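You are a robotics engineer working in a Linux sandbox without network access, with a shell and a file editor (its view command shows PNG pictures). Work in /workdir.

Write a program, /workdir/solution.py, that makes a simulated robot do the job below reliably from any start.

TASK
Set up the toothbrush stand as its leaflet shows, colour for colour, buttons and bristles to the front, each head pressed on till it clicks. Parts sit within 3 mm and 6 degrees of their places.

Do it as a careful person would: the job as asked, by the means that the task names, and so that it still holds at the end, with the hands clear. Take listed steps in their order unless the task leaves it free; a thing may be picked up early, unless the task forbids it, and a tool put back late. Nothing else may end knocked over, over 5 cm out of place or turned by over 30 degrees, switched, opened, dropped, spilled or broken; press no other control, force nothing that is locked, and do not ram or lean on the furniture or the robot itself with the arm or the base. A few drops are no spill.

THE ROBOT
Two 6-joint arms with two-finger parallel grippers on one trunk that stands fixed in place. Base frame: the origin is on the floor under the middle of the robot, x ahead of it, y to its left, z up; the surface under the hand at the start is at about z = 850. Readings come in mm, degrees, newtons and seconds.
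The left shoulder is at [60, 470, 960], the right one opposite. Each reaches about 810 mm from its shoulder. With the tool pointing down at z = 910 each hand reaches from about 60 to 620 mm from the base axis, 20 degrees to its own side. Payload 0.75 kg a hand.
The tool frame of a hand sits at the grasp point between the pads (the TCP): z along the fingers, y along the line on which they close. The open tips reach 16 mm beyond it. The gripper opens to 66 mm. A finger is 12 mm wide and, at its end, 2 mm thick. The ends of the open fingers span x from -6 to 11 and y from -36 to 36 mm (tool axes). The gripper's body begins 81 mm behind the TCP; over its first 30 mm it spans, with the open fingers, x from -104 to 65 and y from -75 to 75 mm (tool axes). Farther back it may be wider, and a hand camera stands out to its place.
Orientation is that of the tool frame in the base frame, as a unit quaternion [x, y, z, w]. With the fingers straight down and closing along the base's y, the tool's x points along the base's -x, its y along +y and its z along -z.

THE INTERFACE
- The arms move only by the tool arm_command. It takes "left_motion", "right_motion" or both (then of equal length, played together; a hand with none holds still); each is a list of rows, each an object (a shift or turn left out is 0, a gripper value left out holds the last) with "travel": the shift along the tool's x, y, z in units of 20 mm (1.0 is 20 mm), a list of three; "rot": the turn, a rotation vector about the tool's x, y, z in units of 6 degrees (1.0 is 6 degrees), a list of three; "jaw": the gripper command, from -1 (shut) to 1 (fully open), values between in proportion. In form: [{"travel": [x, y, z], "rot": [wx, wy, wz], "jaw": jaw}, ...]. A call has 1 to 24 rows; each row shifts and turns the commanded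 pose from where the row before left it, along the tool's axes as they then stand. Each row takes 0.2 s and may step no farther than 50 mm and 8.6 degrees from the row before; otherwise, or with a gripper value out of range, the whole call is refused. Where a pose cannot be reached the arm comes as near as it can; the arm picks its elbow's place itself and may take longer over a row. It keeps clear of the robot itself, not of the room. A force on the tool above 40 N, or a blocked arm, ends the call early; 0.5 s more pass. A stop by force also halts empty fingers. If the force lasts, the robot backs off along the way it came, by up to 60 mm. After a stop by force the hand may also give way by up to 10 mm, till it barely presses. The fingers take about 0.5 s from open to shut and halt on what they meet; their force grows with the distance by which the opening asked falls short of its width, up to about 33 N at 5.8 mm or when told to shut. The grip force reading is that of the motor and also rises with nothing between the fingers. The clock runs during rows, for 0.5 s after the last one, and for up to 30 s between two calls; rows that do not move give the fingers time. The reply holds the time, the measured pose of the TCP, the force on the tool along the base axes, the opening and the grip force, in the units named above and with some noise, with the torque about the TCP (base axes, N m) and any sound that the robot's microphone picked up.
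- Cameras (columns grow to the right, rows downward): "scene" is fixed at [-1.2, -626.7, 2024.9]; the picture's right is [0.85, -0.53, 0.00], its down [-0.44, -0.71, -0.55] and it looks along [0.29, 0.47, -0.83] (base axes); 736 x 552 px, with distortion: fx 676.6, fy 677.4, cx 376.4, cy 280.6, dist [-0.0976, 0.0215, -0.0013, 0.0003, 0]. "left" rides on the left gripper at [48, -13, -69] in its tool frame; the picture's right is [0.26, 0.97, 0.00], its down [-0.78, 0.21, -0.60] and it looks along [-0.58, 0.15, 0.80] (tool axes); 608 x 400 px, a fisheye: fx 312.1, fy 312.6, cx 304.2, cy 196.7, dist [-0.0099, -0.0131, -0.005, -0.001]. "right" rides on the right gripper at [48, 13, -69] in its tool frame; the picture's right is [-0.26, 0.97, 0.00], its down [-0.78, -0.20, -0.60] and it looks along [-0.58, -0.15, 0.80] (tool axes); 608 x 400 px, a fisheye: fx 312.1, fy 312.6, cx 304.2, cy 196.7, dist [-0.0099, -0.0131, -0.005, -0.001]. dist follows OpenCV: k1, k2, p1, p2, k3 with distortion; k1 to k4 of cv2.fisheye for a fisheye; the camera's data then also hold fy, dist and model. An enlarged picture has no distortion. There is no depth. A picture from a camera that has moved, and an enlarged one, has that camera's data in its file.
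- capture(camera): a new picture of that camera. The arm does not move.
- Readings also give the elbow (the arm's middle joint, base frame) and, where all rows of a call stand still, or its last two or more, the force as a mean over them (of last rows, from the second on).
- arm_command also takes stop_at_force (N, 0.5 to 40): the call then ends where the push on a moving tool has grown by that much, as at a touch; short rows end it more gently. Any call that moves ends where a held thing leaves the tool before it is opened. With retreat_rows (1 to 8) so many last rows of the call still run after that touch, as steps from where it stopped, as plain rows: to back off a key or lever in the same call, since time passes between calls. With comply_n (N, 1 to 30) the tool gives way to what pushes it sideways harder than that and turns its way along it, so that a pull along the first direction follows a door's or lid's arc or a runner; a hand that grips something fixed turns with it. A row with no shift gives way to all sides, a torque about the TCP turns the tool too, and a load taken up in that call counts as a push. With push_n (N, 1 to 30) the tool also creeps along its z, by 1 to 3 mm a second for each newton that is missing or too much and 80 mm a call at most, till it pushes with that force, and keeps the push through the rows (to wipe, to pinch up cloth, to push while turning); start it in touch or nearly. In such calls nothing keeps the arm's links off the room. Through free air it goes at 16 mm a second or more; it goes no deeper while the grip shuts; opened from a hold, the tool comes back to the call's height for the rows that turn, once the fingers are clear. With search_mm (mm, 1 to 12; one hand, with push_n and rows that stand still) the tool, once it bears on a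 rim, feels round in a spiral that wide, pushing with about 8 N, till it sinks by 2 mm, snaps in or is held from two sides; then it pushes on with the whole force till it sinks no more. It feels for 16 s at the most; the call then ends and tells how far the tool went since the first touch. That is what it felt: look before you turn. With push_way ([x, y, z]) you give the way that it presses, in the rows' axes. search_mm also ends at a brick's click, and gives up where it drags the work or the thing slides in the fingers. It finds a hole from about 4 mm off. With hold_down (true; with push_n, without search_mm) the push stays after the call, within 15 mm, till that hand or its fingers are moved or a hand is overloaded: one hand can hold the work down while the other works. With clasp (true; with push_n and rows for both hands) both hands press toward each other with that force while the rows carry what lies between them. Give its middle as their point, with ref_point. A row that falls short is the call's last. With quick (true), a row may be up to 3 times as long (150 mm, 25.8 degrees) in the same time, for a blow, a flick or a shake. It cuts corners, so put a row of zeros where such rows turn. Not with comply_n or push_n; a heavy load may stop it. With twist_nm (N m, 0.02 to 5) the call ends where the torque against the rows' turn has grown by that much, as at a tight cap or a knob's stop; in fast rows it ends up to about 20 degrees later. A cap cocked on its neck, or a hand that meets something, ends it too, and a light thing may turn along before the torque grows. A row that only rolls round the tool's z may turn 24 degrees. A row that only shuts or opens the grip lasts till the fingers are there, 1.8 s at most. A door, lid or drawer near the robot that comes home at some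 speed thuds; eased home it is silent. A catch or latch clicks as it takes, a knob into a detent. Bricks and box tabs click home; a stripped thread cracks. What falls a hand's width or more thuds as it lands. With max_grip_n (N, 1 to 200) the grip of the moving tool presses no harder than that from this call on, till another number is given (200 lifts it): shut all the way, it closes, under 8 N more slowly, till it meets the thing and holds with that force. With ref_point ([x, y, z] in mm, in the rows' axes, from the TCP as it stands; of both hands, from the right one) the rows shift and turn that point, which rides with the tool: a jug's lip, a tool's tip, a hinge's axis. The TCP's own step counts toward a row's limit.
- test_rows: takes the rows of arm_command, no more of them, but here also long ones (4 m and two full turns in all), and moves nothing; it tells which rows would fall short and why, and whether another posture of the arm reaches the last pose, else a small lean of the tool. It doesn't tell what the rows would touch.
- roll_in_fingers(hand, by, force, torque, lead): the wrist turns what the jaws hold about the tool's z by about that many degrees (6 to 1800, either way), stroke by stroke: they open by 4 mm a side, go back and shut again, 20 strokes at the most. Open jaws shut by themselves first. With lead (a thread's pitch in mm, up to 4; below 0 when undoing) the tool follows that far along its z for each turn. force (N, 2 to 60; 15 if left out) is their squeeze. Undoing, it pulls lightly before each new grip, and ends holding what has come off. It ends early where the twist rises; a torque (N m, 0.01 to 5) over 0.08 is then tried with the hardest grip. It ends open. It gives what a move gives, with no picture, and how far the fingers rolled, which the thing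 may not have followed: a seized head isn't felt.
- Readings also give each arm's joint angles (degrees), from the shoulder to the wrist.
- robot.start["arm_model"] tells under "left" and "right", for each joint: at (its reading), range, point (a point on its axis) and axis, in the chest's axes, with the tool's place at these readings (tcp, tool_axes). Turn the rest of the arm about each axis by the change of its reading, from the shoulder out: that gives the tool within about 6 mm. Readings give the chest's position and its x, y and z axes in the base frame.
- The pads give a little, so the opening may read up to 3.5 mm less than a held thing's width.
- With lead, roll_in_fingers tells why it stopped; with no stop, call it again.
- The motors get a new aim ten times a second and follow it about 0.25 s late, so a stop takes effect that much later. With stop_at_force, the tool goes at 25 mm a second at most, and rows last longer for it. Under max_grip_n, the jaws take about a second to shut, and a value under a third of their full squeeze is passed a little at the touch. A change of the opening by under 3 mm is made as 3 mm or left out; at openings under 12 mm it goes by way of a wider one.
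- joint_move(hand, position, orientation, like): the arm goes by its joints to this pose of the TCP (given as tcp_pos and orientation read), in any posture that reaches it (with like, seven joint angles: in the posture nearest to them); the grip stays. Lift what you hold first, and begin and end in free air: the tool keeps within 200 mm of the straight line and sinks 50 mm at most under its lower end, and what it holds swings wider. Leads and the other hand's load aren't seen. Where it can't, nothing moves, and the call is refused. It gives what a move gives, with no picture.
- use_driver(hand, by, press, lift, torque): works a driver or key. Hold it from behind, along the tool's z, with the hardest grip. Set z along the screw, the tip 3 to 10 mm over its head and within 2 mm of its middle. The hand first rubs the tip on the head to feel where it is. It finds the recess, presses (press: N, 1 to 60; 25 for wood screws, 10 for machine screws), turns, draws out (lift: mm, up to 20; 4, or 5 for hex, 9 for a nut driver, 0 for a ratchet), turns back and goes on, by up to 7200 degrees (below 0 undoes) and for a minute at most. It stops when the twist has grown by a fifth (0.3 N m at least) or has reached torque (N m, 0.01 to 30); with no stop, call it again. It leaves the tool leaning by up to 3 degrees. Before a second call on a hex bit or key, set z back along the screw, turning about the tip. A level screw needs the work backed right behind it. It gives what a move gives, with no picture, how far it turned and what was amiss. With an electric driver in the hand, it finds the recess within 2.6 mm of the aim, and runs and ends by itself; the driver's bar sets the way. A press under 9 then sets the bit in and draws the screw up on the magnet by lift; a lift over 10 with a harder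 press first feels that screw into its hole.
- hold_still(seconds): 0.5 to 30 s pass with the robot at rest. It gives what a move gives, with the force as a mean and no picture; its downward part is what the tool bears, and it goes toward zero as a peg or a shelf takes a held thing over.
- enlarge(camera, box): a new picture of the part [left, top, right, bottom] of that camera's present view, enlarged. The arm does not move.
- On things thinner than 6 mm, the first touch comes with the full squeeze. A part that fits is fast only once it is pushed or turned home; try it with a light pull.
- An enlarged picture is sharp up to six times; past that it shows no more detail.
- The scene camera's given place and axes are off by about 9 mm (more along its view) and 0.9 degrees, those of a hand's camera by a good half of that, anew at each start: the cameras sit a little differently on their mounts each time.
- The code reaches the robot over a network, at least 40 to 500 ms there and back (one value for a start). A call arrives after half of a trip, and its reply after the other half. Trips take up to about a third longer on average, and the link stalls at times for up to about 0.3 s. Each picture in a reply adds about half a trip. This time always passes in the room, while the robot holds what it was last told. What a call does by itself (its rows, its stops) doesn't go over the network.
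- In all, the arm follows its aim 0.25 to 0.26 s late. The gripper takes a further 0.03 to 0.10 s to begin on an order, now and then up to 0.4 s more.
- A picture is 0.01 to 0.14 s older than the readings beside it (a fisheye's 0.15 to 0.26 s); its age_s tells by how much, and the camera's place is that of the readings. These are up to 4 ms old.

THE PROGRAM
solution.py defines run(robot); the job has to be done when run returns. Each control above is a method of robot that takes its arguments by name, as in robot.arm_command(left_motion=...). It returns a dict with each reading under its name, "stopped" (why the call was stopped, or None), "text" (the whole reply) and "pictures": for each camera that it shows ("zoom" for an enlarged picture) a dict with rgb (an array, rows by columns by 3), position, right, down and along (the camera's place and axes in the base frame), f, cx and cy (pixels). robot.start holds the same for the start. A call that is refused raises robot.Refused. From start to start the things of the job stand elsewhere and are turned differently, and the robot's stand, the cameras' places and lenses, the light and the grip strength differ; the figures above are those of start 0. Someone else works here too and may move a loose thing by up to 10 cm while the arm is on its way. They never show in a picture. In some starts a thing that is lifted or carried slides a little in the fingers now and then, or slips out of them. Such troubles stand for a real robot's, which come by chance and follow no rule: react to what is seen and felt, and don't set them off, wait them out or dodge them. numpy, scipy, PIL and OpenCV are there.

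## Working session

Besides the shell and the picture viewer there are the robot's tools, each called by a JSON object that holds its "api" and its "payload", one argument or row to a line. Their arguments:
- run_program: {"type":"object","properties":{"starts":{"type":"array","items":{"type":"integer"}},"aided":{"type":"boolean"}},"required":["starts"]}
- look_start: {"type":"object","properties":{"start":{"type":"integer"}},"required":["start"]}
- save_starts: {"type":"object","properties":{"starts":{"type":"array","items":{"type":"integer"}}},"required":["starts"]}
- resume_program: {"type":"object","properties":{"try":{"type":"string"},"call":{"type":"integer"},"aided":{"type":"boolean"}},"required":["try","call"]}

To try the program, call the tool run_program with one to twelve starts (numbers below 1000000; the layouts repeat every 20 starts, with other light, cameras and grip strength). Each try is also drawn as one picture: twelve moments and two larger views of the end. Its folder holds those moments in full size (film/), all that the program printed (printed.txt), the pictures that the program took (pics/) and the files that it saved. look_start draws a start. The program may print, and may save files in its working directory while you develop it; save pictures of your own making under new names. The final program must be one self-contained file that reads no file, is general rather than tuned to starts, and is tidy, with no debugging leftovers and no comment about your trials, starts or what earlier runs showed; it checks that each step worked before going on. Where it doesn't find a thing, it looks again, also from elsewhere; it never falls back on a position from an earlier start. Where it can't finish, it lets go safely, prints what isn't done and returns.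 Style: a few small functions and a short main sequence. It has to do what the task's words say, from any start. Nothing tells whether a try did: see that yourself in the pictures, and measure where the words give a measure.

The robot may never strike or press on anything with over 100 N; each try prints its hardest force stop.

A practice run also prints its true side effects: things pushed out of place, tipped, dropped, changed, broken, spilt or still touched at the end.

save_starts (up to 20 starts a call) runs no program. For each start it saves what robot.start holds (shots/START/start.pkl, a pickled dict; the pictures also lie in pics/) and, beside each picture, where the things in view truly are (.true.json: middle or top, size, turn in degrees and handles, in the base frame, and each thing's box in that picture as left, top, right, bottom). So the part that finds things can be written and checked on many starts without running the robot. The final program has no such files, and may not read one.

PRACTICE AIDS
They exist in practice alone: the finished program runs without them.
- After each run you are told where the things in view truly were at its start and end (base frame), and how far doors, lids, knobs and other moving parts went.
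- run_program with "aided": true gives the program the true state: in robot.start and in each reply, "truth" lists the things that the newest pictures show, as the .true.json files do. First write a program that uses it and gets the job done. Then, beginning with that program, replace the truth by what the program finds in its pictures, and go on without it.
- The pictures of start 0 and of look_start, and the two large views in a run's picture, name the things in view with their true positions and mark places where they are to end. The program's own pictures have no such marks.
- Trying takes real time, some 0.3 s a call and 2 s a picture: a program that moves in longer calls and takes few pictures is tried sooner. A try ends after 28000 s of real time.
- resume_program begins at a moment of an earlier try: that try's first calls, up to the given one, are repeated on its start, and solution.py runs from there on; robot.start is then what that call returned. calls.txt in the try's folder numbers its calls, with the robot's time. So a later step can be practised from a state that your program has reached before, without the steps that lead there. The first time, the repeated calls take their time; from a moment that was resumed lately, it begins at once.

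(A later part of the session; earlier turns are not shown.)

```bash
cd /workdir; cat src/d_see.py src/e_arm.py
```

```text
from c_parts import *  # DEV

# ---------------------------------------------------------------- pictures

def likeness(tones, wanted):
    return 1 / (1 + ((((tones - wanted) / (0.3, 0.09, 0.09)) ** 2).sum(-1) / 6) ** 2)


class Picture:
    """A picture with its lens, and the edges in it."""

    def __init__(self, data):
        self.rgb = data["rgb"]
        self.place = pose(np.array([data["right"], data["down"], data["along"]]).T, data["position"])
        self.place[:3, :3] = rot(rotvec(self.place))
        self.fisheye, self.dist = data.get("model") == "fisheye", data.get("dist")
        self.focal = np.array([data["f"], data.get("fy", data["f"])])
        self.centre = np.array([data["cx"], data["cy"]])
        self.size = np.array(self.rgb.shape[1::-1])
        level = np.log(self.rgb.astype(np.float32) + 30)
        self.tones = level @ np.float32([[0.3, 0.9, -0.45], [0.5, -0.9, -0.45], [0.2, 0, 0.9]])
        self.smooth = cv2.GaussianBlur(self.tones, (0, 0), 0.7)
        self.cache = {}

    def project(self, points):
        """Pixels of points given in the camera's axes."""
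        xy, z = points[..., :2], points[..., 2:]
        if not self.fisheye:
            return self.centre + self.focal * xy / np.maximum(z, 1e-3)
        r = norm(xy)[..., None] + 1e-9
        t = np.arctan2(r, z)
        return self.centre + self.focal * xy / r * t * np.polyval([*self.dist[::-1], 1], np.minimum(t, 1.2) ** 2)

    def holds(self, pixels, margin=3):
        inside = ((pixels > margin) & (pixels < self.size - 1 - margin)).all(-1)
        if self.fisheye:
            inside &= norm((pixels - self.centre) / self.focal) < 0.97
        return inside

    def match(self, pixels, tones):
        """How much the pixels look like the tones."""
        u, v = np.moveaxis((pixels + 0.5).clip(0, self.size - 1).astype(int), -1, 0)
        return likeness(self.smooth[v, u], tones)

    def edge_maps(self, level):
        """Edge strength across each of eight directions, spread over 2 ** level pixels."""
        if level not in self.cache:
            step = 2 ** max(level - 1, 0)
            tones = self.tones if level < 2 else cv2.GaussianBlur(self.tones, (0, 0), step / 3)[::step, ::step]
            gx, gy = (cv2.Sobel(tones, -1, i, 1 - i, scale=1 / 8) for i in (1, 0))
            xx, xy, yy = (cv2.transform(a * b, np.ones((1, 3))) for a, b in ((gx, gx), (gx, gy), (gy, gy)))
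            maps = []
            for a in np.arange(8) * np.pi / 8:
                c, s = np.float32([np.cos(a), np.sin(a)])
                across = c * c * xx + 2 * c * s * xy + s * s * yy
                strength = across / (xx + yy + 0.03 ** 2) * (across / (xx + yy + 1e-9)) ** 2
                if level:
                    strength = cv2.dilate(strength, np.ones((3, 3), np.uint8))
                maps.append(cv2.GaussianBlur(strength, (0, 0), 1.0 if level else 0.7))
            self.cache[level] = np.array(maps), step
        return self.cache[level]

    def profiles(self, pixels, normals, reach):
        """The tones along each normal, in half-pixel steps."""
        steps = np.arange(-2 * reach, 2 * reach + 1) / 2
        tones = 0
        for side in (-1.5, 0, 1.5):
            at = (pixels + side * normals[:, ::-1] * (1, -1))[:, None] + steps[:, None] * normals[:, None]
            tones = tones + cv2.remap(self.tones, at.astype(np.float32), None, cv2.INTER_CUBIC,
                                      borderMode=cv2.BORDER_REPLICATE) / 3
        return steps, tones


class Outline:
    """Points on the edges of a shape that a picture should show, with the shape at T in the camera's axes."""

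    def __init__(self, shape, T, picture, screens=(), count=500):
        eye = inv(T)[:3, 3]
        facing = shape.sides[..., :3] @ eye + shape.sides[..., 3] > 0
        rim = (facing[:, 0] != facing[:, 1]) & shape.outer
        edges = np.flatnonzero((rim | shape.sharp & (facing[:, 0] | ~shape.outer)) & shape.painted)
        a, b = shape.ends[edges, 0], shape.ends[edges, 1]
        pieces = np.ceil(norm(b - a) / 8).astype(int)
        part = np.arange(pieces.sum()) - np.repeat(np.cumsum(pieces) - pieces, pieces)
        edges, way = np.repeat(edges, pieces), np.repeat((b - a) / pieces[:, None], pieces, 0)
        a = np.repeat(a, pieces, 0) + way * part[:, None]
        ua, ub = picture.project(apply(T, a)), picture.project(apply(T, a + way))
        near = picture.holds(ua, -20) & picture.holds(ub, -20) | picture.holds((ua + ub) / 2)
        length = norm(ub - ua) * near
        run = np.cumsum(length)
        self.spacing = max(run[-1] / count, 1.5)
        at = np.arange(self.spacing / 2, run[-1], self.spacing)
        i = np.searchsorted(run, at)
        points = a[i] + way[i] * (1 - (run[i] - at) / length[i])[:, None]
        bare = ~shape.hides(points, eye)
        seen = bare & picture.holds(picture.project(apply(T, points)))
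        for other, S, grow in screens:
            if seen.any():
                seen[seen] = ~other.hides(apply(inv(S) @ T, points[seen]), inv(S)[:3, 3], grow)
        self.share = seen.sum() / max(bare.sum(), 1) * (norm(way) @ near) / norm(way).sum()
        self.picture, self.points, self.edge = picture, points[seen], edges[i[seen]]
        self.way = way[i[seen]] / norm(way[i[seen]])[:, None]
        self.out = shape.sides[self.edge, :, :3].sum(1)
        self.rim, self.tones, self.round = rim[self.edge], shape.tones[self.edge], shape.round[self.edge]
        self.place(T)

    def place(self, T):
        """Pixels, outward normals and how the pixels move with a nudge of the shape."""
        near = self.picture.project(apply(T, self.points[:, None] + 0.01 * np.eye(4, 3, -1)))
        self.pixels, slope = near[:, 0], (near[:, 1:] - near[:, :1]).transpose(0, 2, 1) / 0.01
        self.motion = np.concatenate([slope, np.cross(self.points[:, None], slope)], 2)
        self.motion[self.round, :, 5] = 0
        along, out = (np.einsum("nij,nj->ni", slope, v) for v in (self.way, self.out))
        normals = along[:, ::-1] * (1, -1) / (norm(along)[:, None] + 1e-9)
        self.normals = normals * np.where((normals * out).sum(1) < 0, -1, 1)[:, None]
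        self.rate = np.einsum("ni,nij->nj", self.normals, self.motion)

    def scores(self, nudges, level):
        """How well the outline lies on edges, with its own colours inside, after each nudge."""
        maps, step = self.picture.edge_maps(level)
        some = slice(None, None, len(self.points) // 100 + 1)
        at = self.pixels[some] + np.tensordot(nudges, self.motion[some], (1, 2))
        u, v = np.moveaxis((at / step + 0.5).clip(0, np.array(maps.shape[:0:-1]) - 1).astype(int), -1, 0)
        way = np.round(heading(self.normals[some].T) * 8 / np.pi).astype(int) % 8
        inner = at[:, ::3] - (2 + step / 2) * self.normals[some][::3]
        return maps[way, v, u].mean(1) + 0.3 * self.picture.match(inner, self.tones[some][::3]).mean(1)

    def misses(self, sigma):
        """Distance along each normal to the likeliest edge, the trust in it and the colour's match inside it."""
        steps, tones = self.picture.profiles(self.pixels, self.normals, int(np.ceil(2.5 * sigma)) + 2)
        strength = norm(tones[:, 2:] - tones[:, :-2])
        left, mid, right, steps = strength[:, 2:-4], strength[:, 3:-3], strength[:, 4:-2], steps[4:-4]
        match = likeness(tones[:, :-8], self.tones[:, None])
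        worth = (mid >= left) * (mid > right) * mid / (mid + 0.06) * np.exp(-0.5 * (steps / sigma) ** 2)
        worth *= np.where(self.rim[:, None], 0.4 + 0.6 * match, 1)
        n, k = np.arange(len(mid)), worth.argmax(1)
        left, mid, right = left[n, k], mid[n, k], right[n, k]
        miss = steps[k] + 0.25 * ((left - right) / (left - 2 * mid + right - 1e-9)).clip(-1, 1)
        return miss, (worth[n, k] > 0) * mid ** 4 / (mid ** 4 + 0.05 ** 4), match[n, k]


def search(shape, T, L, picture, screens):
    """Coarse to fine search for the nudge L z that lays the outline best on the picture's edges."""
    z, spread, rng = np.zeros(6), np.eye(6) * 1.4, np.random.default_rng(0)
    for _ in range(6):
        outline = Outline(shape, nudged(T, L @ z), picture, screens, 250)
        if len(outline.points) < 15:
            break
        reach = np.sqrt(((outline.motion @ L @ spread) ** 2).sum((1, 2)).mean())
        if reach < 1.5:
            break
        level = int(np.clip(np.log2(reach / 2.5) + 0.5, 0, 4))
        steps = np.vstack([np.zeros(6), rng.standard_normal((800, 6)) @ spread.T])
        merit = outline.scores(steps @ L.T, level) - 0.002 * ((z + steps) ** 2).sum(1)
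        best = steps[np.argsort(-merit)[:12]]
        z = z + best[0]
        spread = root(0.5 * (best - best[0]).T @ (best - best[0]) / 11 + 0.08 * spread @ spread.T)
    return z


class Fit:
    """The pose of a shape near T that best explains a picture; T is doubtful by the covariance cov."""

    def __init__(self, shape, T, cov, picture, screens):
        L = root(cov)
        self.T, self.length, self.share, self.edges, self.colour = T, 0, 0, 0, 0
        z = search(shape, T, L, picture, screens)
        scale = picture.focal[0] / norm(apply(T, shape.middle))
        for n, sigma in enumerate((2.5, 1.8, 1.3, 1.0, 1.0)):
            if n in (0, 3):
                outline = Outline(shape, nudged(T, L @ z), picture, screens)
                if len(outline.points) < 15:
                    return
            outline.place(nudged(T, L @ z))
            miss, trust, match = outline.misses(sigma)
            A, step = outline.rate @ L, np.zeros(6)
            unit = min(outline.spacing / 20, 40 / len(miss)) / (0.35 ** 2 + (0.1 * scale) ** 2)
            for _ in range(3):
                weight = unit * trust / (1 + ((miss - A @ step) / (0.7 * sigma + 0.05 * scale)) ** 2) ** 2
                step = np.linalg.solve(A.T @ (weight[:, None] * A) + np.eye(6), A.T @ (weight * miss) - z)
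            z = z + step
        self.information = outline.rate.T @ (weight[:, None] * outline.rate)
        self.pull = outline.rate.T @ (weight * (miss + A @ (z - step)))
        self.surprise, self.T, self.length, self.share = norm(z), nudged(T, L @ z), len(miss) * outline.spacing, outline.share
        self.edges = (trust * (np.abs(miss - A @ step) < 0.8 + 0.1 * scale)).mean()
        self.colour = match[outline.rim].sum() / max(outline.rim.sum(), 1)

    @property
    def quality(self):
        return self.edges * min(1, self.colour / 0.6)


def paint_scores(shape, poses, picture):
    """How well the shape's colours, and others around it, show at each of the poses (in the camera's axes)."""
    points, normals, tones = shape.paint
    turns = poses[:, :3, :3].transpose(0, 2, 1)
    points = points @ turns + poses[:, None, :3, 3]
    facing = (-((normals @ turns) * points).sum(2) / norm(points)).clip(0, 0.5)
    pixels = picture.project(points)
    inside = (facing * (picture.match(pixels, tones) * picture.holds(pixels) - 0.3)).mean(1) / 0.14
    ways = lathe((1, 0), n=10)[:, :2]
    margin = 2 + 3 * picture.focal[0] / norm(poses[:, :3, 3])
    halo = np.take_along_axis(pixels, (pixels @ ways.T).argmax(1)[..., None], 1) + margin[:, None, None] * ways
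    halo = np.concatenate([halo, (halo + np.roll(halo, 1, 1)) / 2], 1)
    return inside - picture.match(halo, tones[0]).mean(1)


def colour_sightings(shape, rests, spots, picture, camera):
    """Scores by colour, with the poses: each one of the rests, shifted to one of the spots."""
    body = shape.solids[0]
    probe = body.middle + lathe((0.37 * np.ptp(body.points, axis=0)[:2].min(), 0), n=5)
    for rest in rests:
        pixels = picture.project(apply(inv(camera), spots[:, None] + apply(rest, probe)))
        match = (picture.match(pixels, TONES[body.colour]) * picture.holds(pixels)).mean(1)
        keep = np.flatnonzero(match > 0.45)
        poses = np.tile(rest, (len(keep), 1, 1))
        poses[:, :3, 3] += spots[keep]
        poses = poses[::len(poses) // 1500 + 1]
        yield from zip(paint_scores(shape, inv(camera) @ poses, picture), poses)


def edge_sightings(shape, rests, spots, picture, camera):
    """The same by edges, for a flat thing; the picture is first redrawn as if it looked straight down."""
    down, f = pose(np.diag([1.0, -1, -1]), camera[:3, 3]), (camera[2, 3] - TABLE) / 2.2
    v, u = np.mgrid[-190:190, -190:190]
    at = picture.project(apply(inv(camera) @ down, np.dstack([u, v, 0 * u + f]))).astype(np.float32)
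    plan = Picture({"rgb": cv2.remap(picture.rgb, at, None, cv2.INTER_LINEAR), "f": f, "cx": 190, "cy": 190,
                    **dict(zip(("right", "down", "along", "position"), down[:3].T))})
    spots = spots[picture.holds(picture.project(apply(inv(camera), spots + TABLE * UP)))]
    below = camera[:3, 3] * (1, 1, 0)
    for rest in rests if len(spots) else []:
        outline = Outline(shape, inv(down) @ shift(*below) @ rest, plan)
        scores = outline.scores(np.c_[(spots - below) @ rest[:3, :3], 0 * spots], 1)
        yield scores.max(), shift(*spots[scores.argmax()]) @ rest


def likeliest(sightings, points, count):
    """The best few poses that put the points in different places."""
    best = []
    for score, T in sorted(sightings, key=lambda s: -s[0]):
        if score < 0.15 or len(best) == count:
            break
        if all(norm(apply(T, points) - apply(other, points)).max() > 20 for other in best):
            best.append(T)
    return best
from d_see import *  # DEV

# ---------------------------------------------------------------- the arms

UPPER, CROOK, FOREARM, HAND = np.hypot(300, 59.55), np.arctan2(59.55, 300), 300.0, 199.8
LOWEST, HIGHEST = np.array([[-170, -95, 24, -165, 10, -170], [170, 64, 165, 165, 120, 170]]) * DEG
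FRICTION = np.array([0.3, 0.62, 0.38, 0.1, 0.05, 0.35]) * DEG  # how far each joint trails its aim
STIFFNESS = np.array([130, 270, 230, 45, 70, 10]) * 1000.0  # N mm per radian
WEIGHTS = np.array([12.5, 9.2, 6.0])  # N, as borne at the elbow, the wrist and the middle of the hand


def aimed(p, azimuth, tilt):
    """The tool at p with level jaws, leaning from straight down towards the azimuth."""
    return pose(rz(azimuth) @ ry(np.pi - tilt), p)


def linkage(shoulder, q):
    """The tool's pose, and a point on each joint's axis with that axis."""
    waist = rz(q[0])
    elbow = shoulder + waist @ ry(q[1] + CROOK)[:, 2] * UPPER
    fore = waist @ ry(q[1] + q[2])
    wrist, rolled = elbow + fore[:, 2] * FOREARM, fore @ rz(q[3])
    R = rolled @ ry(q[4]) @ rz(q[5])
    axes = np.array([UP, waist[:, 1], waist[:, 1], fore[:, 2], rolled[:, 1], R[:, 2]])
    return pose(R, wrist + R[:, 2] * HAND), np.array([shoulder, shoulder, elbow, wrist, wrist, wrist]), axes


def angles(shoulder, T, flip=1):
    """The joint angles for a pose of the tool; beyond reach the elbow comes out straight."""
    wrist = T[:3, 3] - HAND * T[:3, 2] - shoulder
    d, slope = norm(wrist), np.arctan2(norm(wrist[:2]), wrist[2])
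    a, b = (np.arccos(np.clip((u * u + d * d - v * v) / (2 * u * d), -1, 1)) for u, v in ((UPPER, FOREARM), (FOREARM, UPPER)))
    M = (rz(heading(wrist)) @ ry(slope + b)).T @ T[:3, :3]
    return np.array([heading(wrist), slope - a - CROOK, a + b + CROOK, np.arctan2(flip * M[1, 2], flip * M[0, 2]),
                     flip * lean(M), np.arctan2(flip * M[2, 1], -flip * M[2, 0])])


class Motors:
    """One arm as its motors know it: what they read, and what they must be told to get somewhere."""

    def __init__(self, robot, hand):
        self.robot, self.hand, self.side = robot, hand, 1 if hand == "left" else -1
        self.shoulder = np.array([60.0, 470.0 * self.side, 960.0])
        self.bias, self.way = np.zeros(6), np.zeros(6)
        self.note(robot.start)
        self.aim = self.q - self.sag(self.q)

    def note(self, reply):
        reading = {key[len(self.hand) + 1:]: value for key, value in reply.items() if key.startswith(self.hand + "_")}
        self.read = pose(Rotation.from_quat(reading["orientation"]).as_matrix(), reading["tcp_pos"])
        self.posture = reading["joint angles"]
        self.q = angles(self.shoulder, self.read, np.copysign(1, self.posture[5]))
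        self.width, self.force = reading["gripper_width"], np.array(reading["force"])

    def place(self, q):
        return linkage(self.shoulder, q)[0]

    def sag(self, q):
        T, points, axes = linkage(self.shoulder, q)
        arms = np.array([points[2] - points[1], points[3] - points[2], 100 * T[:3, 2]]) * WEIGHTS[:, None]
        moments = np.cross(np.cumsum(arms[::-1], 0)[::-1], -UP)
        return (moments[[0, 0, 1, 2, 2, 2]] * axes).sum(1) / STIFFNESS

    def give(self, q, force, point):
        """How far the aim has to lie beyond q for the tool to push with a force at a point."""
        _, points, axes = linkage(self.shoulder, q)
        return np.cross(axes, point - points) @ force / STIFFNESS

    def aims(self, path, extra=0.0):
        """Aims that make the joints pass along a path against their sag and friction."""
        aims, last = [], self.q
        for q in path:
            self.way = np.clip((q - last) / (0.08 * DEG), -1, 1)
            aims.append(q - self.sag(q) + self.bias + self.way * FRICTION)
            last = q
        return np.add(aims, extra)

    def rows(self, aims):
        """The rows of arm_command that lead through the aims."""
        rows = []
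        for aim in aims:
            A, B = self.place(self.aim), self.place(aim)
            step = offset(A, B)
            n = int(max(norm(step[:3]) / 48, norm(step[3:]) / (8.4 * DEG))) + 1
            for k in range(n):
                travel = rot(step[3:] * k / n).T @ step[:3] / n
                rows.append({"travel": (travel / 20).tolist(), "rot": (step[3:] / n / (6 * DEG)).tolist()})
            self.aim = aim
        return rows

    def learn(self, goal):
        """Take in how far the joints that moved freely came to rest from the goal."""
        self.bias += np.where(np.abs(self.way) > 0.99, 0.4, 0.2) * (goal - self.q).clip(-0.6 * DEG, 0.6 * DEG)
```

```bash
cd /workdir; cat src/f_world.py
```

```text
from e_arm import *  # DEV

# ---------------------------------------------------------------- what is known, and how well

def doubt(mm, degrees):
    return np.r_[np.broadcast_to(mm, 3), np.broadcast_to(degrees, 3) * DEG]


SLACK = doubt(1.0, 0.25)
FIT_ERROR = np.diag(doubt(0.12, 0.1) ** 2)
ROOM = np.array([[225, -640], [690, 560]])


class Belief:
    """The joint covariance of all frames: a Kalman filter that calibrates the arms while it places the parts."""

    def __init__(self, size):
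        self.frames, self.cov = [], np.zeros((6 * size, 6 * size))

    def absorb(self, fit, J):
        """Take in a fit of a pose that depends on the unknowns as J tells."""
        link = self.cov @ J.T
        gain = link @ np.linalg.inv(np.eye(6) + fit.information @ (J @ link + FIT_ERROR))
        self.cov -= gain @ fit.information @ link.T
        self.cov = (self.cov + self.cov.T) / 2
        for frame in self.frames:
            frame.correct(gain[frame.slot] @ fit.pull)


class Frame:
    """A pose relative to a parent frame, or to the room. Its error is a twist in the parent's axes."""

    def __init__(self, belief, parent=None, local=np.eye(4), spread=np.zeros(6)):
        self.belief, self.slot = belief, slice(6 * len(belief.frames), 6 * len(belief.frames) + 6)
        belief.frames.append(self)
        self.reset(parent, local, spread)

    def reset(self, parent, local, spread):
        self.parent, self.local = parent, local
        self.forget(0, spread)

    def forget(self, keep, spread, about=np.eye(4)):
        """Keep a share of what is known of the frame and add new doubt, given about a place in its own axes."""
        self.belief.cov[self.slot] *= keep
        self.belief.cov[:, self.slot] *= keep
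        L = adjoint(self.local @ about) * spread
        self.belief.cov[self.slot, self.slot] += L @ L.T

    def correct(self, d):
        self.local = nudged(self.local, adjoint(inv(self.local)) @ d)

    @property
    def pose(self):
        return self.parent.pose @ self.local if self.parent else self.local

    def twists(self):
        return adjoint(self.parent.pose) if self.parent else np.eye(6)

    def sway(self):
        """How the frame moves in the room with each of the belief's unknowns."""
        J = self.parent.sway() if self.parent else np.zeros((6, len(self.belief.cov)))
        J[:, self.slot] = self.twists()
        return J

    def against(self, other):
        """How the frame moves, in its own axes, as seen from another."""
        return adjoint(inv(self.pose)) @ (self.sway() - (other.sway() if other else 0))

    def spread(self, other):
        J = self.against(other)
        return np.sqrt(np.diag(J @ self.belief.cov @ J.T).clip(0))

    def attach(self, parent):
        """Go with another parent from now on."""
        local = inv(parent.pose) @ self.pose if parent else self.pose
        J, cov = adjoint(local) @ self.against(parent), self.belief.cov
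        cov[self.slot] = J @ cov
        cov[:, self.slot] = cov @ J.T
        self.parent, self.local = parent, local


class Chain(Frame):
    """An arm's links, whose joints stand off their readings by unknown angles."""

    def __init__(self, belief, motors):
        super().__init__(belief, spread=np.array([1.2, 0.4, 0.4, 3.0, 1.8, 3.5]) * DEG)
        self.motors, self.errors = motors, np.zeros(6)

    def correct(self, d):
        self.errors = self.errors + d

    @property
    def pose(self):
        return self.motors.place(self.motors.q + self.errors)

    def twists(self):
        _, points, axes = linkage(self.motors.shoulder, self.motors.q + self.errors)
        return np.c_[np.cross(points, axes), axes].T


class Thing(Frame):
    def __init__(self, belief, name, kind):
        super().__init__(belief)
        self.name, self.kind, self.shape = name, kind, kind.shape
        self.known, self.placed, self.turn_known = False, False, False

    def loosen(self, mm, degrees):
        self.forget(1, doubt(mm, degrees), shift(*self.shape.middle))

    @property
    def middle(self):
        return apply(self.pose, self.shape.middle)


class Arm(Motors):
    """An arm as it truly stands."""

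    def __init__(self, robot, hand, belief):
        super().__init__(robot, hand)
        self.lens = Picture(robot.start["pictures"][hand])
        self.mount = inv(self.read) @ self.lens.place
        self.chain = Chain(belief, self)
        self.tool = Frame(belief, self.chain, spread=SLACK)
        self.camera = Frame(belief, self.tool, self.mount, doubt((3.5, 3.5, 6), 0.45))
        self.held, self.heard = None, ""

    def update(self, reply):
        """Take in new readings; the error that the model doesn't explain changes as the arm travels."""
        before = self.read
        self.note(reply)
        keep = np.exp(-norm(offset(before, self.read) * (1, 1, 1, 200, 200, 200)) / 500)
        self.tool.local = nudged(np.eye(4), keep * offset(np.eye(4), self.tool.local))
        self.tool.forget(keep, np.sqrt(1 - keep ** 2) * SLACK)

    def parts(self):
        return [(PALM, self.tool.pose), (jaws_shape(round(self.width, 1)), self.tool.pose)]

    def joints(self, T):
        """The readings at which the tool truly is at T."""
        return angles(self.shoulder, T @ inv(self.tool.local)) - self.chain.errors

    def truly(self, q):
        return self.place(q + self.chain.errors) @ self.tool.local

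    def reach(self, T):
        """The readings for T if the arm gets there, else None."""
        q = self.joints(T)
        return q if (q > LOWEST).all() and (q < HIGHEST).all() else None

    def line(self, T, step=6.0):
        """A straight path from here to T."""
        here = self.tool.pose
        d = offset(here, T)
        n = int(max(norm(d[:3]) / step, norm(d[3:]) * 300 / step)) + 1
        return [self.joints(nudged(here, d * (k + 1) / n)) for k in range(n)]

    def sweep(self, corners):
        """A path from here through joint angles, eased at its corners."""
        path, last = [], self.q
        for q in corners:
            span = max(norm(self.place(q)[:3, 3] - self.place(last)[:3, 3]) / 26, np.abs(q - last).max() / (4 * DEG))
            n = int(span) + 2
            path += [last + (q - last) * (1 - np.cos(np.pi * (k + 1) / n)) / 2 for k in range(n)]
            last = q
        return path

    def send(self, rows, **options):
        """Play rows; false if the robot stopped them."""
        self.heard = ""
        for first in range(0, len(rows), 24):
            reply = self.robot.arm_command(**{self.hand + "_motion": rows[first:first + 24]}, **options)
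            self.update(reply)
            self.heard += reply["text"]
            if reply["stopped"]:
                self.rest()
                return False
        return True

    def rest(self):
        """After a stop, tell the arm outright to stay where it is, so that its aim is known again."""
        self.aim = self.q - self.sag(self.q)
        T = self.place(self.aim)
        with contextlib.suppress(self.robot.Refused):
            self.update(self.robot.joint_move(hand=self.hand, position=T[:3, 3].tolist(), like=list(self.posture),
                                              orientation=Rotation.from_matrix(T[:3, :3]).as_quat().tolist()))
            note("rest", self.read[:3, 3] - self.place(self.aim + self.sag(self.aim))[:3, 3])  # DEV

    def follow(self, path, extra=0.0, free=True):
        done = self.send(self.rows(self.aims(path, extra)) + [{}])
        note("follow", self, path[-1], free)  # DEV
        if done and free:
            self.learn(path[-1])
        return done

    def miss(self, T):
        """How far the fingertips, or the foot of what they hold, are from where they would be at T."""
        points = [(0, 0, 10)] + ([self.held.local[:3, 3]] if self.held else [])
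        return norm(apply(T, points) - apply(self.tool.pose, points)).max()

    def settle(self, T, within=0.8, tries=5):
        self.follow(self.line(T))
        for _ in range(tries):
            if self.miss(T) < within:
                break
            self.follow([self.joints(T)])

    def slide(self, *shifts, step=2.0):
        """Shift the aim without turning it, which the robot follows far more finely than a turn."""
        A, rows = self.place(self.aim), []
        for d in shifts:
            n = int(norm(d) / step) + 1
            rows += [{"travel": (A[:3, :3].T @ d / n / 20).tolist()}] * n
        self.aim = angles(self.shoulder, shift(*np.sum(shifts, 0)) @ A)
        return self.send(rows + [{}])

    def slope(self, T):
        """The way up from T, per mm of height, along which waist, shoulder and elbow each keep their direction."""
        q = self.joints(T)
        d = np.subtract(*[linkage(self.shoulder, a)[1][3] for a in (q - np.array([0.2, 0.45, 0.9, 0, 0, 0]) * DEG, q)])
        return d / d[2]

    def jaws(self, width, **options):
        return self.send([{"jaw": float(np.clip(width / 33 - 1, -1, 1))}, {}], **options)


class View:
    """A picture from a hand's camera, and the fitting of things to it."""

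    def __init__(self, world, arm, data):
        self.arm, self.other, self.things, self.picture = arm, world.other(arm), world.things, Picture(data)
        self.lens = inv(arm.read @ arm.mount) @ self.picture.place
        self.jaws = jaws_shape(round(arm.width, 1))

    @property
    def pose(self):
        return self.arm.camera.pose @ self.lens

    def screens(self, thing):
        """What may stand between the camera and a thing."""
        camera = inv(self.pose)
        screens = [(self.jaws, camera @ self.arm.tool.pose, 0.8 + norm(self.arm.camera.spread(self.arm.tool)[:3]))]
        if norm(self.other.tool.pose[:3, 3] - thing.middle) < 250:
            screens += [(shape, camera @ T, 1.2) for shape, T in self.other.parts()]
        at = apply(camera, thing.middle)
        for other in self.things:
            there = apply(camera, other.middle)
            apart = np.arccos(np.clip(at @ there / norm(at) / norm(there), -1, 1))
            if other is not thing and other.known and apart < 1.5 * (thing.shape.radius / norm(at) + other.shape.radius / norm(there)):
                screens.append((other.shape, camera @ other.pose, -0.3))
        return screens

    def fit(self, thing, screens=None):
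        J = thing.against(self.arm.camera)
        cov = J @ thing.belief.cov @ J.T + FIT_ERROR
        fit = Fit(thing.shape, inv(self.pose) @ thing.pose, cov, self.picture, self.screens(thing) if screens is None else screens)
        return fit, J

    def track(self, thing):
        """True if the thing is about where it was thought to be, False if it isn't, None if the view can't tell."""
        at = apply(inv(self.pose), thing.middle)
        margin = -self.picture.focal[0] * thing.shape.radius / norm(at)
        if norm(at) > 520 or not self.picture.holds(self.picture.project(at), margin) and norm(at) > 200:
            return None
        fit, J = self.fit(thing)
        note("track", self, thing, fit)  # DEV
        if fit.length < 40:
            return None
        if fit.quality > 0.5 and fit.surprise < 6:
            thing.belief.absorb(fit, J)
            return True
        return False if fit.quality < 0.35 or fit.length > 150 else None

    def find(self, thing):
        """Search the whole view for a thing that stands upright."""
        kind, shape = thing.kind, thing.shape
        step = np.clip(np.ptp(shape.solids[0].points, axis=0)[:2].min() / 7, 3, 7)
        spots = np.mgrid[ROOM[0, 0]:ROOM[1, 0]:step, ROOM[0, 1]:ROOM[1, 1]:step, :1].reshape(3, -1).T
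        spots = spots[norm(spots[:, :2] - self.pose[:2, 3]) < 330]
        for other in self.things:
            if other.known and other is not thing:
                spots = spots[other.shape.solids[0].distance(apply(inv(other.pose), spots + (0, 0, kind.level + 4))) > 4]
        rests = [pose(rz(kind.period * k / kind.tries - np.pi / 2), (0, 0, kind.level)) for k in range(kind.tries)]
        spread = doubt((step, step, 0.3 if shape is BASE else 2.5), (0.2, 0.2, 10 if kind.period else 0))
        best = None
        sightings, marks = (edge_sightings, shape.points) if shape is BASE else (colour_sightings, [shape.middle])
        for T in likeliest(sightings(shape, rests, spots, self.picture, self.pose), marks, 4):
            thing.reset(None, T, spread)
            fit, _ = self.fit(thing)
            note("find", self, thing, fit)  # DEV
            if fit.share > 0.55 and fit.quality > (best[0] if best else 0.57):
                best = fit.quality, T
        if best:
            thing.reset(None, best[1], spread)
            fit, J = self.fit(thing)
            thing.forget(1, doubt((300, 300, 0), (0, 0, 90 * bool(kind.period))))
            thing.belief.absorb(fit, J)
            thing.known, thing.turn_known = True, kind.period < 6 or shape is BASE
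        return bool(best)

    def find_turn(self, thing):
        """Try a thing at every turn about its axis, and take the one that stands out."""
        turns = np.arange(0, thing.kind.period - DEG, 5 * DEG)
        T = inv(self.pose) @ thing.pose
        screens, scale, scores = self.screens(thing), self.picture.focal[0] / norm(apply(T, thing.shape.middle)), []
        for turn in turns:
            outline = Outline(thing.shape, T @ pose(rz(turn)), self.picture, screens)
            miss, trust, _ = outline.misses(1 + 0.3 * scale) if len(outline.points) else np.zeros((3, 0))
            fit = trust * np.exp(-(miss / (0.7 + 0.3 * scale)) ** 2) - 0.3
            scores.append(fit[~outline.round].sum() * outline.spacing / scale)
        scores = np.array(scores)
        best = scores.argmax()
        rivals = np.abs(wrap(turns - turns[best], thing.kind.period)) > 35 * DEG
        note("turn", thing.name, turns[best] / DEG, scores[best], scores[rivals].max())  # DEV
        if scores[best] - scores[rivals].max() > 5:
            thing.local = thing.local @ pose(rz(turns[best]))
            thing.loosen(0.2, (0, 0, 5))
            thing.turn_known = bool(self.track(thing))
```

```bash
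cd /workdir; cat src/g_plan.py src/h_survey.py src/i_base.py
```

```text
from f_world import *  # DEV

# ---------------------------------------------------------------- keeping clear

def balls(low, high, radius):
    """Balls (x, y, z, r) that fill a box."""
    ticks = [np.linspace(a + radius - 2, b - radius + 2, int((b - a - 2 * radius + 4) / radius / 1.4) + 2) for a, b in zip(low, high)]
    return np.array([(*p, radius) for p in itertools.product(*ticks)])


def finger_balls(side):
    ends = np.vstack([finger(side, False), finger(side, True)[4:]]).reshape(-1, 4, 3)
    corners = np.vstack([np.linspace(a, b, int((a[0, 2] - b[0, 2]) / 5) + 1, endpoint=False) for a, b in zip(ends, ends[1:])])
    points = np.concatenate([corners, (corners + corners[:, [1, 3, 0, 2]]) / 2], 1).reshape(-1, 3)
    return np.c_[points, np.zeros(len(points))]


FINGERS = finger_balls(1), finger_balls(-1)
GRIPPER = np.vstack([balls(*box) for box in BOXES])
RIM = TABLE + 12  # all but the fingers stays above the rims of the trays
SIGHT = np.array([-np.sin(15 * DEG), 0, np.cos(15 * DEG)])  # the way past the fingers from a hand's camera


class Stuck(Exception):
    """Something can't be done."""


class World:
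    """The arms, the things around them, and ways between them."""

    def __init__(self, robot):
        names = ["base"] + [name for name in KINDS if name not in ("base", "head", "cover")] + ["head", "cover"] * 3
        self.robot, self.belief, self.fixtures = robot, Belief(len(names) + 7), []
        self.left, self.right = Arm(robot, "left", self.belief), Arm(robot, "right", self.belief)
        self.things = [Thing(self.belief, name, KINDS[name]) for name in names]
        self.base, self.probe = self.things[0], Frame(self.belief)

    def named(self, word):
        return [thing for thing in self.things if word in thing.name]

    def other(self, arm):
        return self.right if arm is self.left else self.left

    def obstacles(self, skip):
        hands = [part for arm in (self.left, self.right) if arm not in skip for part in arm.parts()]
        return self.fixtures + hands + [(t.shape, t.pose) for t in self.things if t.known and t not in skip]

    def room(self, arm, path, width, obstacles, load=None, floor=TABLE + 5):
        """The clearance, up to 25 mm, of the arm and its load (points in the tool's axes) at each step of a path."""
        hand = np.vstack([f + (0, side * width / 2, 0, 0) for f, side in zip(FINGERS, (1, -1))] + [GRIPPER])
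        if load is not None:
            hand = np.vstack([hand, np.c_[load, np.zeros(len(load))]])
        points = []
        for q in path:
            T, joints, _ = linkage(arm.shoulder, q + arm.chain.errors)
            points.append(np.vstack([apply(T @ arm.tool.local, hand[:, :3]), np.linspace(joints[3], joints[2], 7)]))
        points, radii = np.array(points), np.r_[hand[:, 3], 45, 50, np.full(5, 38)]
        gaps = np.minimum(points[..., 2] - np.where(radii > 0, RIM + radii, floor), 25)
        for shape, T in obstacles:
            local = apply(inv(T), points)
            near = (np.abs(local - shape.middle) - (shape.high - shape.middle)).max(2) - radii < 25
            if near.any():
                gaps[near] = np.minimum(gaps[near], shape.distance(local[near]) - radii[np.nonzero(near)[1]])
        return gaps.min(1)

    def route(self, arm, goal):
        """Corners of a clear way to the joint angles goal: straight if that will do, else back and over."""
        load = apply(arm.held.local, arm.held.shape.paint[0]) if arm.held else None
        obstacles = self.obstacles([arm, arm.held])
        first, last = self.room(arm, [arm.q, goal], arm.width, obstacles, load, TABLE)
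        best = -np.inf, None
        for back, rise in sorted(itertools.product((0, 50, 110), (0, 40, 90, 150, 220, 290)), key=sum):
            ends = [arm.truly(q) for q in (arm.q, goal)]
            top = min(T[2, 3] for T in ends) + rise
            vias = [arm.reach(shift(*-back * T[:2, 2], max(top - T[2, 3], 0)) @ T) for T in ends]
            corners = [arm.q] + [q for q in vias if q is not None] + [goal]
            path = np.vstack([np.linspace(a, b, int(np.abs(a - b).max() / (2 * DEG)) + 2) for a, b in zip(corners, corners[1:])])
            run = np.cumsum(np.r_[0, norm(np.diff([arm.place(q)[:3, 3] for q in path], axis=0))])
            needed = np.minimum(20, np.minimum(first + 0.15 * run, last + 0.15 * (run[-1] - run)))
            spare = (self.room(arm, path, arm.width, obstacles, load, TABLE) - needed).min()
            best = max(best, (spare, corners), key=lambda b: b[0])
            if spare > -2:
                break
        if best[0] < -12:
            raise Stuck(f"the {arm.hand} arm has no clear way")
        return [b for a, b in zip(best[1], best[1][1:]) if np.abs(a - b).max() > 0.2 * DEG or b is goal]

    def move(self, arm, T):
        if not arm.follow(arm.sweep(self.route(arm, arm.joints(T)))):
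            raise Stuck(f"the {arm.hand} arm was stopped on its way")

    def park(self, arm):
        self.move(arm, aimed((260, 490 * arm.side, 1190), 0, 10 * DEG))

    def viewpoints(self, arm, point, distance, azimuth, tilt, skip=()):
        """Clear poses from which the camera sees a point, the nearest to a wanted direction first."""
        obstacles = self.obstacles([arm, arm.held])
        turns = itertools.product(np.arange(-90, 91, 15), np.arange(-60, 61, 10), (1, 1.25, 1.5))
        for a, t, far in sorted(turns, key=lambda c: np.hypot(c[0] / 2, c[1]) + 60 * c[2]):
            T = aimed((0, 0, 0), azimuth + a * DEG, tilt + t * DEG)
            T[:3, 3] = point - apply(T, arm.mount[:3, 3] + far * distance * SIGHT)
            q, eye = arm.reach(T), apply(T, arm.mount[:3, 3])
            if q is None or strain(q) > 1 or self.room(arm, [q], arm.width, obstacles)[0] < 20:
                continue
            if not any(shape.hides(apply(inv(S), [point]), apply(inv(S), eye), 3)[0] for shape, S in self.obstacles([arm, *skip])):
                yield T

    def view(self, arm, around=None, radius=0):
        """A picture from a hand's camera: all that it sees, or enlarged around a point."""
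        if around is None:
            return View(self, arm, self.robot.capture(camera=arm.hand)["pictures"][arm.hand])
        at, lens = apply(inv(arm.camera.pose), around), arm.lens
        half = np.clip(lens.focal[0] * radius / norm(at), 45, 190)
        middle = lens.project(at).clip(half, lens.size - 1 - half)
        box = np.r_[middle - half, middle + half].round().astype(int).tolist()
        return View(self, arm, self.robot.enlarge(camera=arm.hand, box=box)["pictures"]["zoom"])

    def look(self, arm, around=None, radius=0):
        """Take a picture and follow all things in it; view.seen tells which are there and which are not."""
        view = self.view(arm, around, radius)
        note("shot", self)  # DEV
        view.seen = {t: view.track(t) for t in sorted(self.things, key=lambda t: -t.shape.radius) if t.known}
        note("view", view)  # DEV
        return view


def strain(q):
    """How awkward a posture is: 0 at ease, over 1 near a limit or a singular wrist."""
    elbow, roll, pitch = q[2:5] / DEG
    return max((45 - elbow) / 18, (35 - pitch) / 18, (pitch - 100) / 17, (abs(roll) - 100) / 45, 0)
from g_plan import *  # DEV

# ---------------------------------------------------------------- finding things

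def sees(world, arm, point, distance, azimuth, tilt, skip=()):
    """Move to a viewpoint and look; None if there is no such place."""
    for T in itertools.islice(world.viewpoints(arm, point, distance, azimuth, tilt, skip), 1):
        world.move(arm, T)
        return world.look(arm)


def find_fingers(world, view):
    """Tie a camera to the fingers that it shows."""
    jaws = world.probe
    jaws.reset(view.arm.tool, np.eye(4), doubt(0.25, 0.2))
    jaws.shape = view.jaws
    fit, J = view.fit(jaws, [])
    note("track", view, jaws, fit)  # DEV
    if fit.quality > 0.5:
        world.belief.absorb(fit, J)


def calibrate(world, arm):
    """Find the base and view it from several sides, which tells how the arm truly stands."""
    base, side = world.base, arm.side
    for x, y, azimuth in ((420, 0, -35), (440, -70, -35), (400, 70, -20), (480, 0, -60), (370, -60, -10)):
        view = sees(world, arm, np.array([x, y * side, TABLE]), 370, azimuth * side * DEG, 10 * DEG, world.things)
        found = view.seen.get(base) or view.find(base)
        note("view", view)  # DEV
        if found:
            break
    else:
        raise Stuck("the base isn't to be seen")
    for distance, azimuth, tilt in ((300, -65, 0), (290, -35, 35), (300, 5, 15)):
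        view = sees(world, arm, base.middle, distance, azimuth * side * DEG, tilt * DEG, [base])
    find_fingers(world, view)


def own_parts(world, arm):
    return [t for t in world.things[1:] if (t.name == "bar" or " " in t.name) == (arm is world.left)]


def survey(world, arm):
    """Find the parts on an arm's side of the table."""
    x, y = world.base.middle[0], arm.side
    for dx, dy, azimuth, tilt in ((0, 250, -10, 10), (0, 360, 10, 10), (-60, 120, -20, 0), (70, 280, -50, 0), (70, 300, 40, 0),
                                  (-40, 460, 0, 0), (-80, 280, 20, 0), (100, 420, 0, 10)):
        missing = [t for t in own_parts(world, arm) if not t.known]
        if not missing:
            return
        view = sees(world, arm, np.array([x + dx, y * dy, TABLE]), 380, azimuth * y * DEG, tilt * DEG, world.things)
        for thing in missing:
            view.find(thing)
        note("view", view)  # DEV


def furnish(world):
    """Note what is fixed around the parts: the collars that hold the handles and the leaflet behind the base."""
    handles = [t.pose[:3, 3] for t in world.named("handle")]
    world.fixtures += [(COLLAR, shift(x, y, TABLE)) for x, y, _ in handles]
    left, right = min(y for _, y, _ in handles) - 46, max(t.pose[1, 3] for t in world.named("head")) + 42
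    x = np.median([x for x, _, _ in handles])
    world.site = np.array([x - 30, (left + right) / 2, TABLE])
    world.fixtures.append((LEAFLET, shift(max(x + 140, apply(world.base.pose, BASE.points)[:, 0].max()), world.site[1], TABLE)))
from h_survey import *  # DEV

# ---------------------------------------------------------------- facing the base towards the robot

FACING = -85 * DEG
DRAG = 9.0  # N that it takes to slide the base
PLAY = 15 * DEG  # how far the open fingers turn in its pockets before the base follows


def fork(flip, tilt, lead=0.0):
    """The open hand in the base's axes, a finger in the tube's socket and one in the floss pocket."""
    hand = aimed((-34, 0, 0), flip * np.pi / 2, tilt * DEG) @ shift(-5, 0, -16)
    return pose(rz(lead), (66, TUBE_AT[1], DECK + 2)) @ hand


def base_stroke(world, poses, leads):
    """The arm and hold that take the base farthest through the poses, and that arm's path."""
    obstacles, best = world.obstacles([world.left, world.right] + [t for t in world.things if t is world.base or t.placed]), (0, None)
    for arm, flip, tilt in itertools.product((world.left, world.right), (1, -1), (8, 16, 24, 32, 38)):
        above = shift(z=45) @ poses[0] @ fork(flip, tilt)
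        path = [arm.reach(T) for T in [above] + [T @ fork(flip, tilt, lead) for T, lead in zip(poses, leads)]]
        path = list(itertools.takewhile(lambda q: q is not None and strain(q) < 0.8
                                        and world.room(arm, [q], 66, obstacles)[0] > 10, path))
        best = max(best, (len(path) - 0.12 * tilt, (arm, flip, tilt, path)), key=lambda b: b[0])
    if best[0] < 1:
        raise Stuck("the base's pockets are out of reach")
    return best[1]


def shove_base(world, to, turn):
    """Slide the base to a place and turn it there, as far as one hold allows."""
    base, start = world.base, world.base.pose
    way = to - start[:3, 3]
    slide = [shift(*way * s) @ start for s in np.linspace(0, 1, int(norm(way) / 8) + 2)]
    swing = [slide[-1] @ pose(rz(a)) for a in np.linspace(0, turn, int(abs(turn) / (4 * DEG)) + 1)[1:]]
    leads = [0] * len(slide) + [np.sign(turn) * PLAY * min(k / 3, 1) for k in range(len(swing))]
    arm, flip, tilt, path = base_stroke(world, slide + swing, leads)
    note("stroke", arm.hand, flip, tilt, len(path) - 1, len(slide), len(swing))  # DEV
    arm.jaws(66)
    world.move(arm, arm.truly(path[0]))
    for height in (16, 0):
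        world.look(arm)
        arm.settle(shift(z=height) @ base.pose @ fork(flip, tilt), 1.2, 3)
    drag = DRAG * way / (norm(way) + 10)
    pushes = [arm.give(q, drag * (k < len(slide)) - 2 * UP, arm.place(q)[:3, 3]) for k, q in enumerate(path[1:])]
    arm.follow(path[1:] + path[-1:], pushes + pushes[-1:], free=False)
    base.reset(None, (slide + swing)[len(path) - 2], doubt((8, 8, 0.3), (0.1, 0.1, 6)))
    arm.follow(arm.line(base.pose @ fork(flip, tilt)), free=False)
    arm.follow(arm.line(shift(z=50) @ arm.tool.pose, 12))
    see_base(world, arm)
    world.park(arm)


def see_base(world, arm):
    for azimuth in (-40, -10, -70):
        view = sees(world, arm, world.base.middle, 330, azimuth * arm.side * DEG, 15 * DEG, world.things)
        if view and (view.seen[world.base] or view.find(world.base)):
            return
    raise Stuck("the base isn't to be seen")


def face_base(world):
    """Turn the base to face the robot, so that both hands get at all its places."""
    for _ in range(8):
        base = world.base.pose
        turn = wrap(FACING - heading(base[:, 0]))
        note("base", base[:3, 3], world.site, turn / DEG)  # DEV
        if abs(turn) < 12 * DEG and norm(base[:3, 3] - world.site) < 25:
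            return
        shove_base(world, world.site + (10 * (abs(turn) > 12 * DEG), 0, 0), turn)
```

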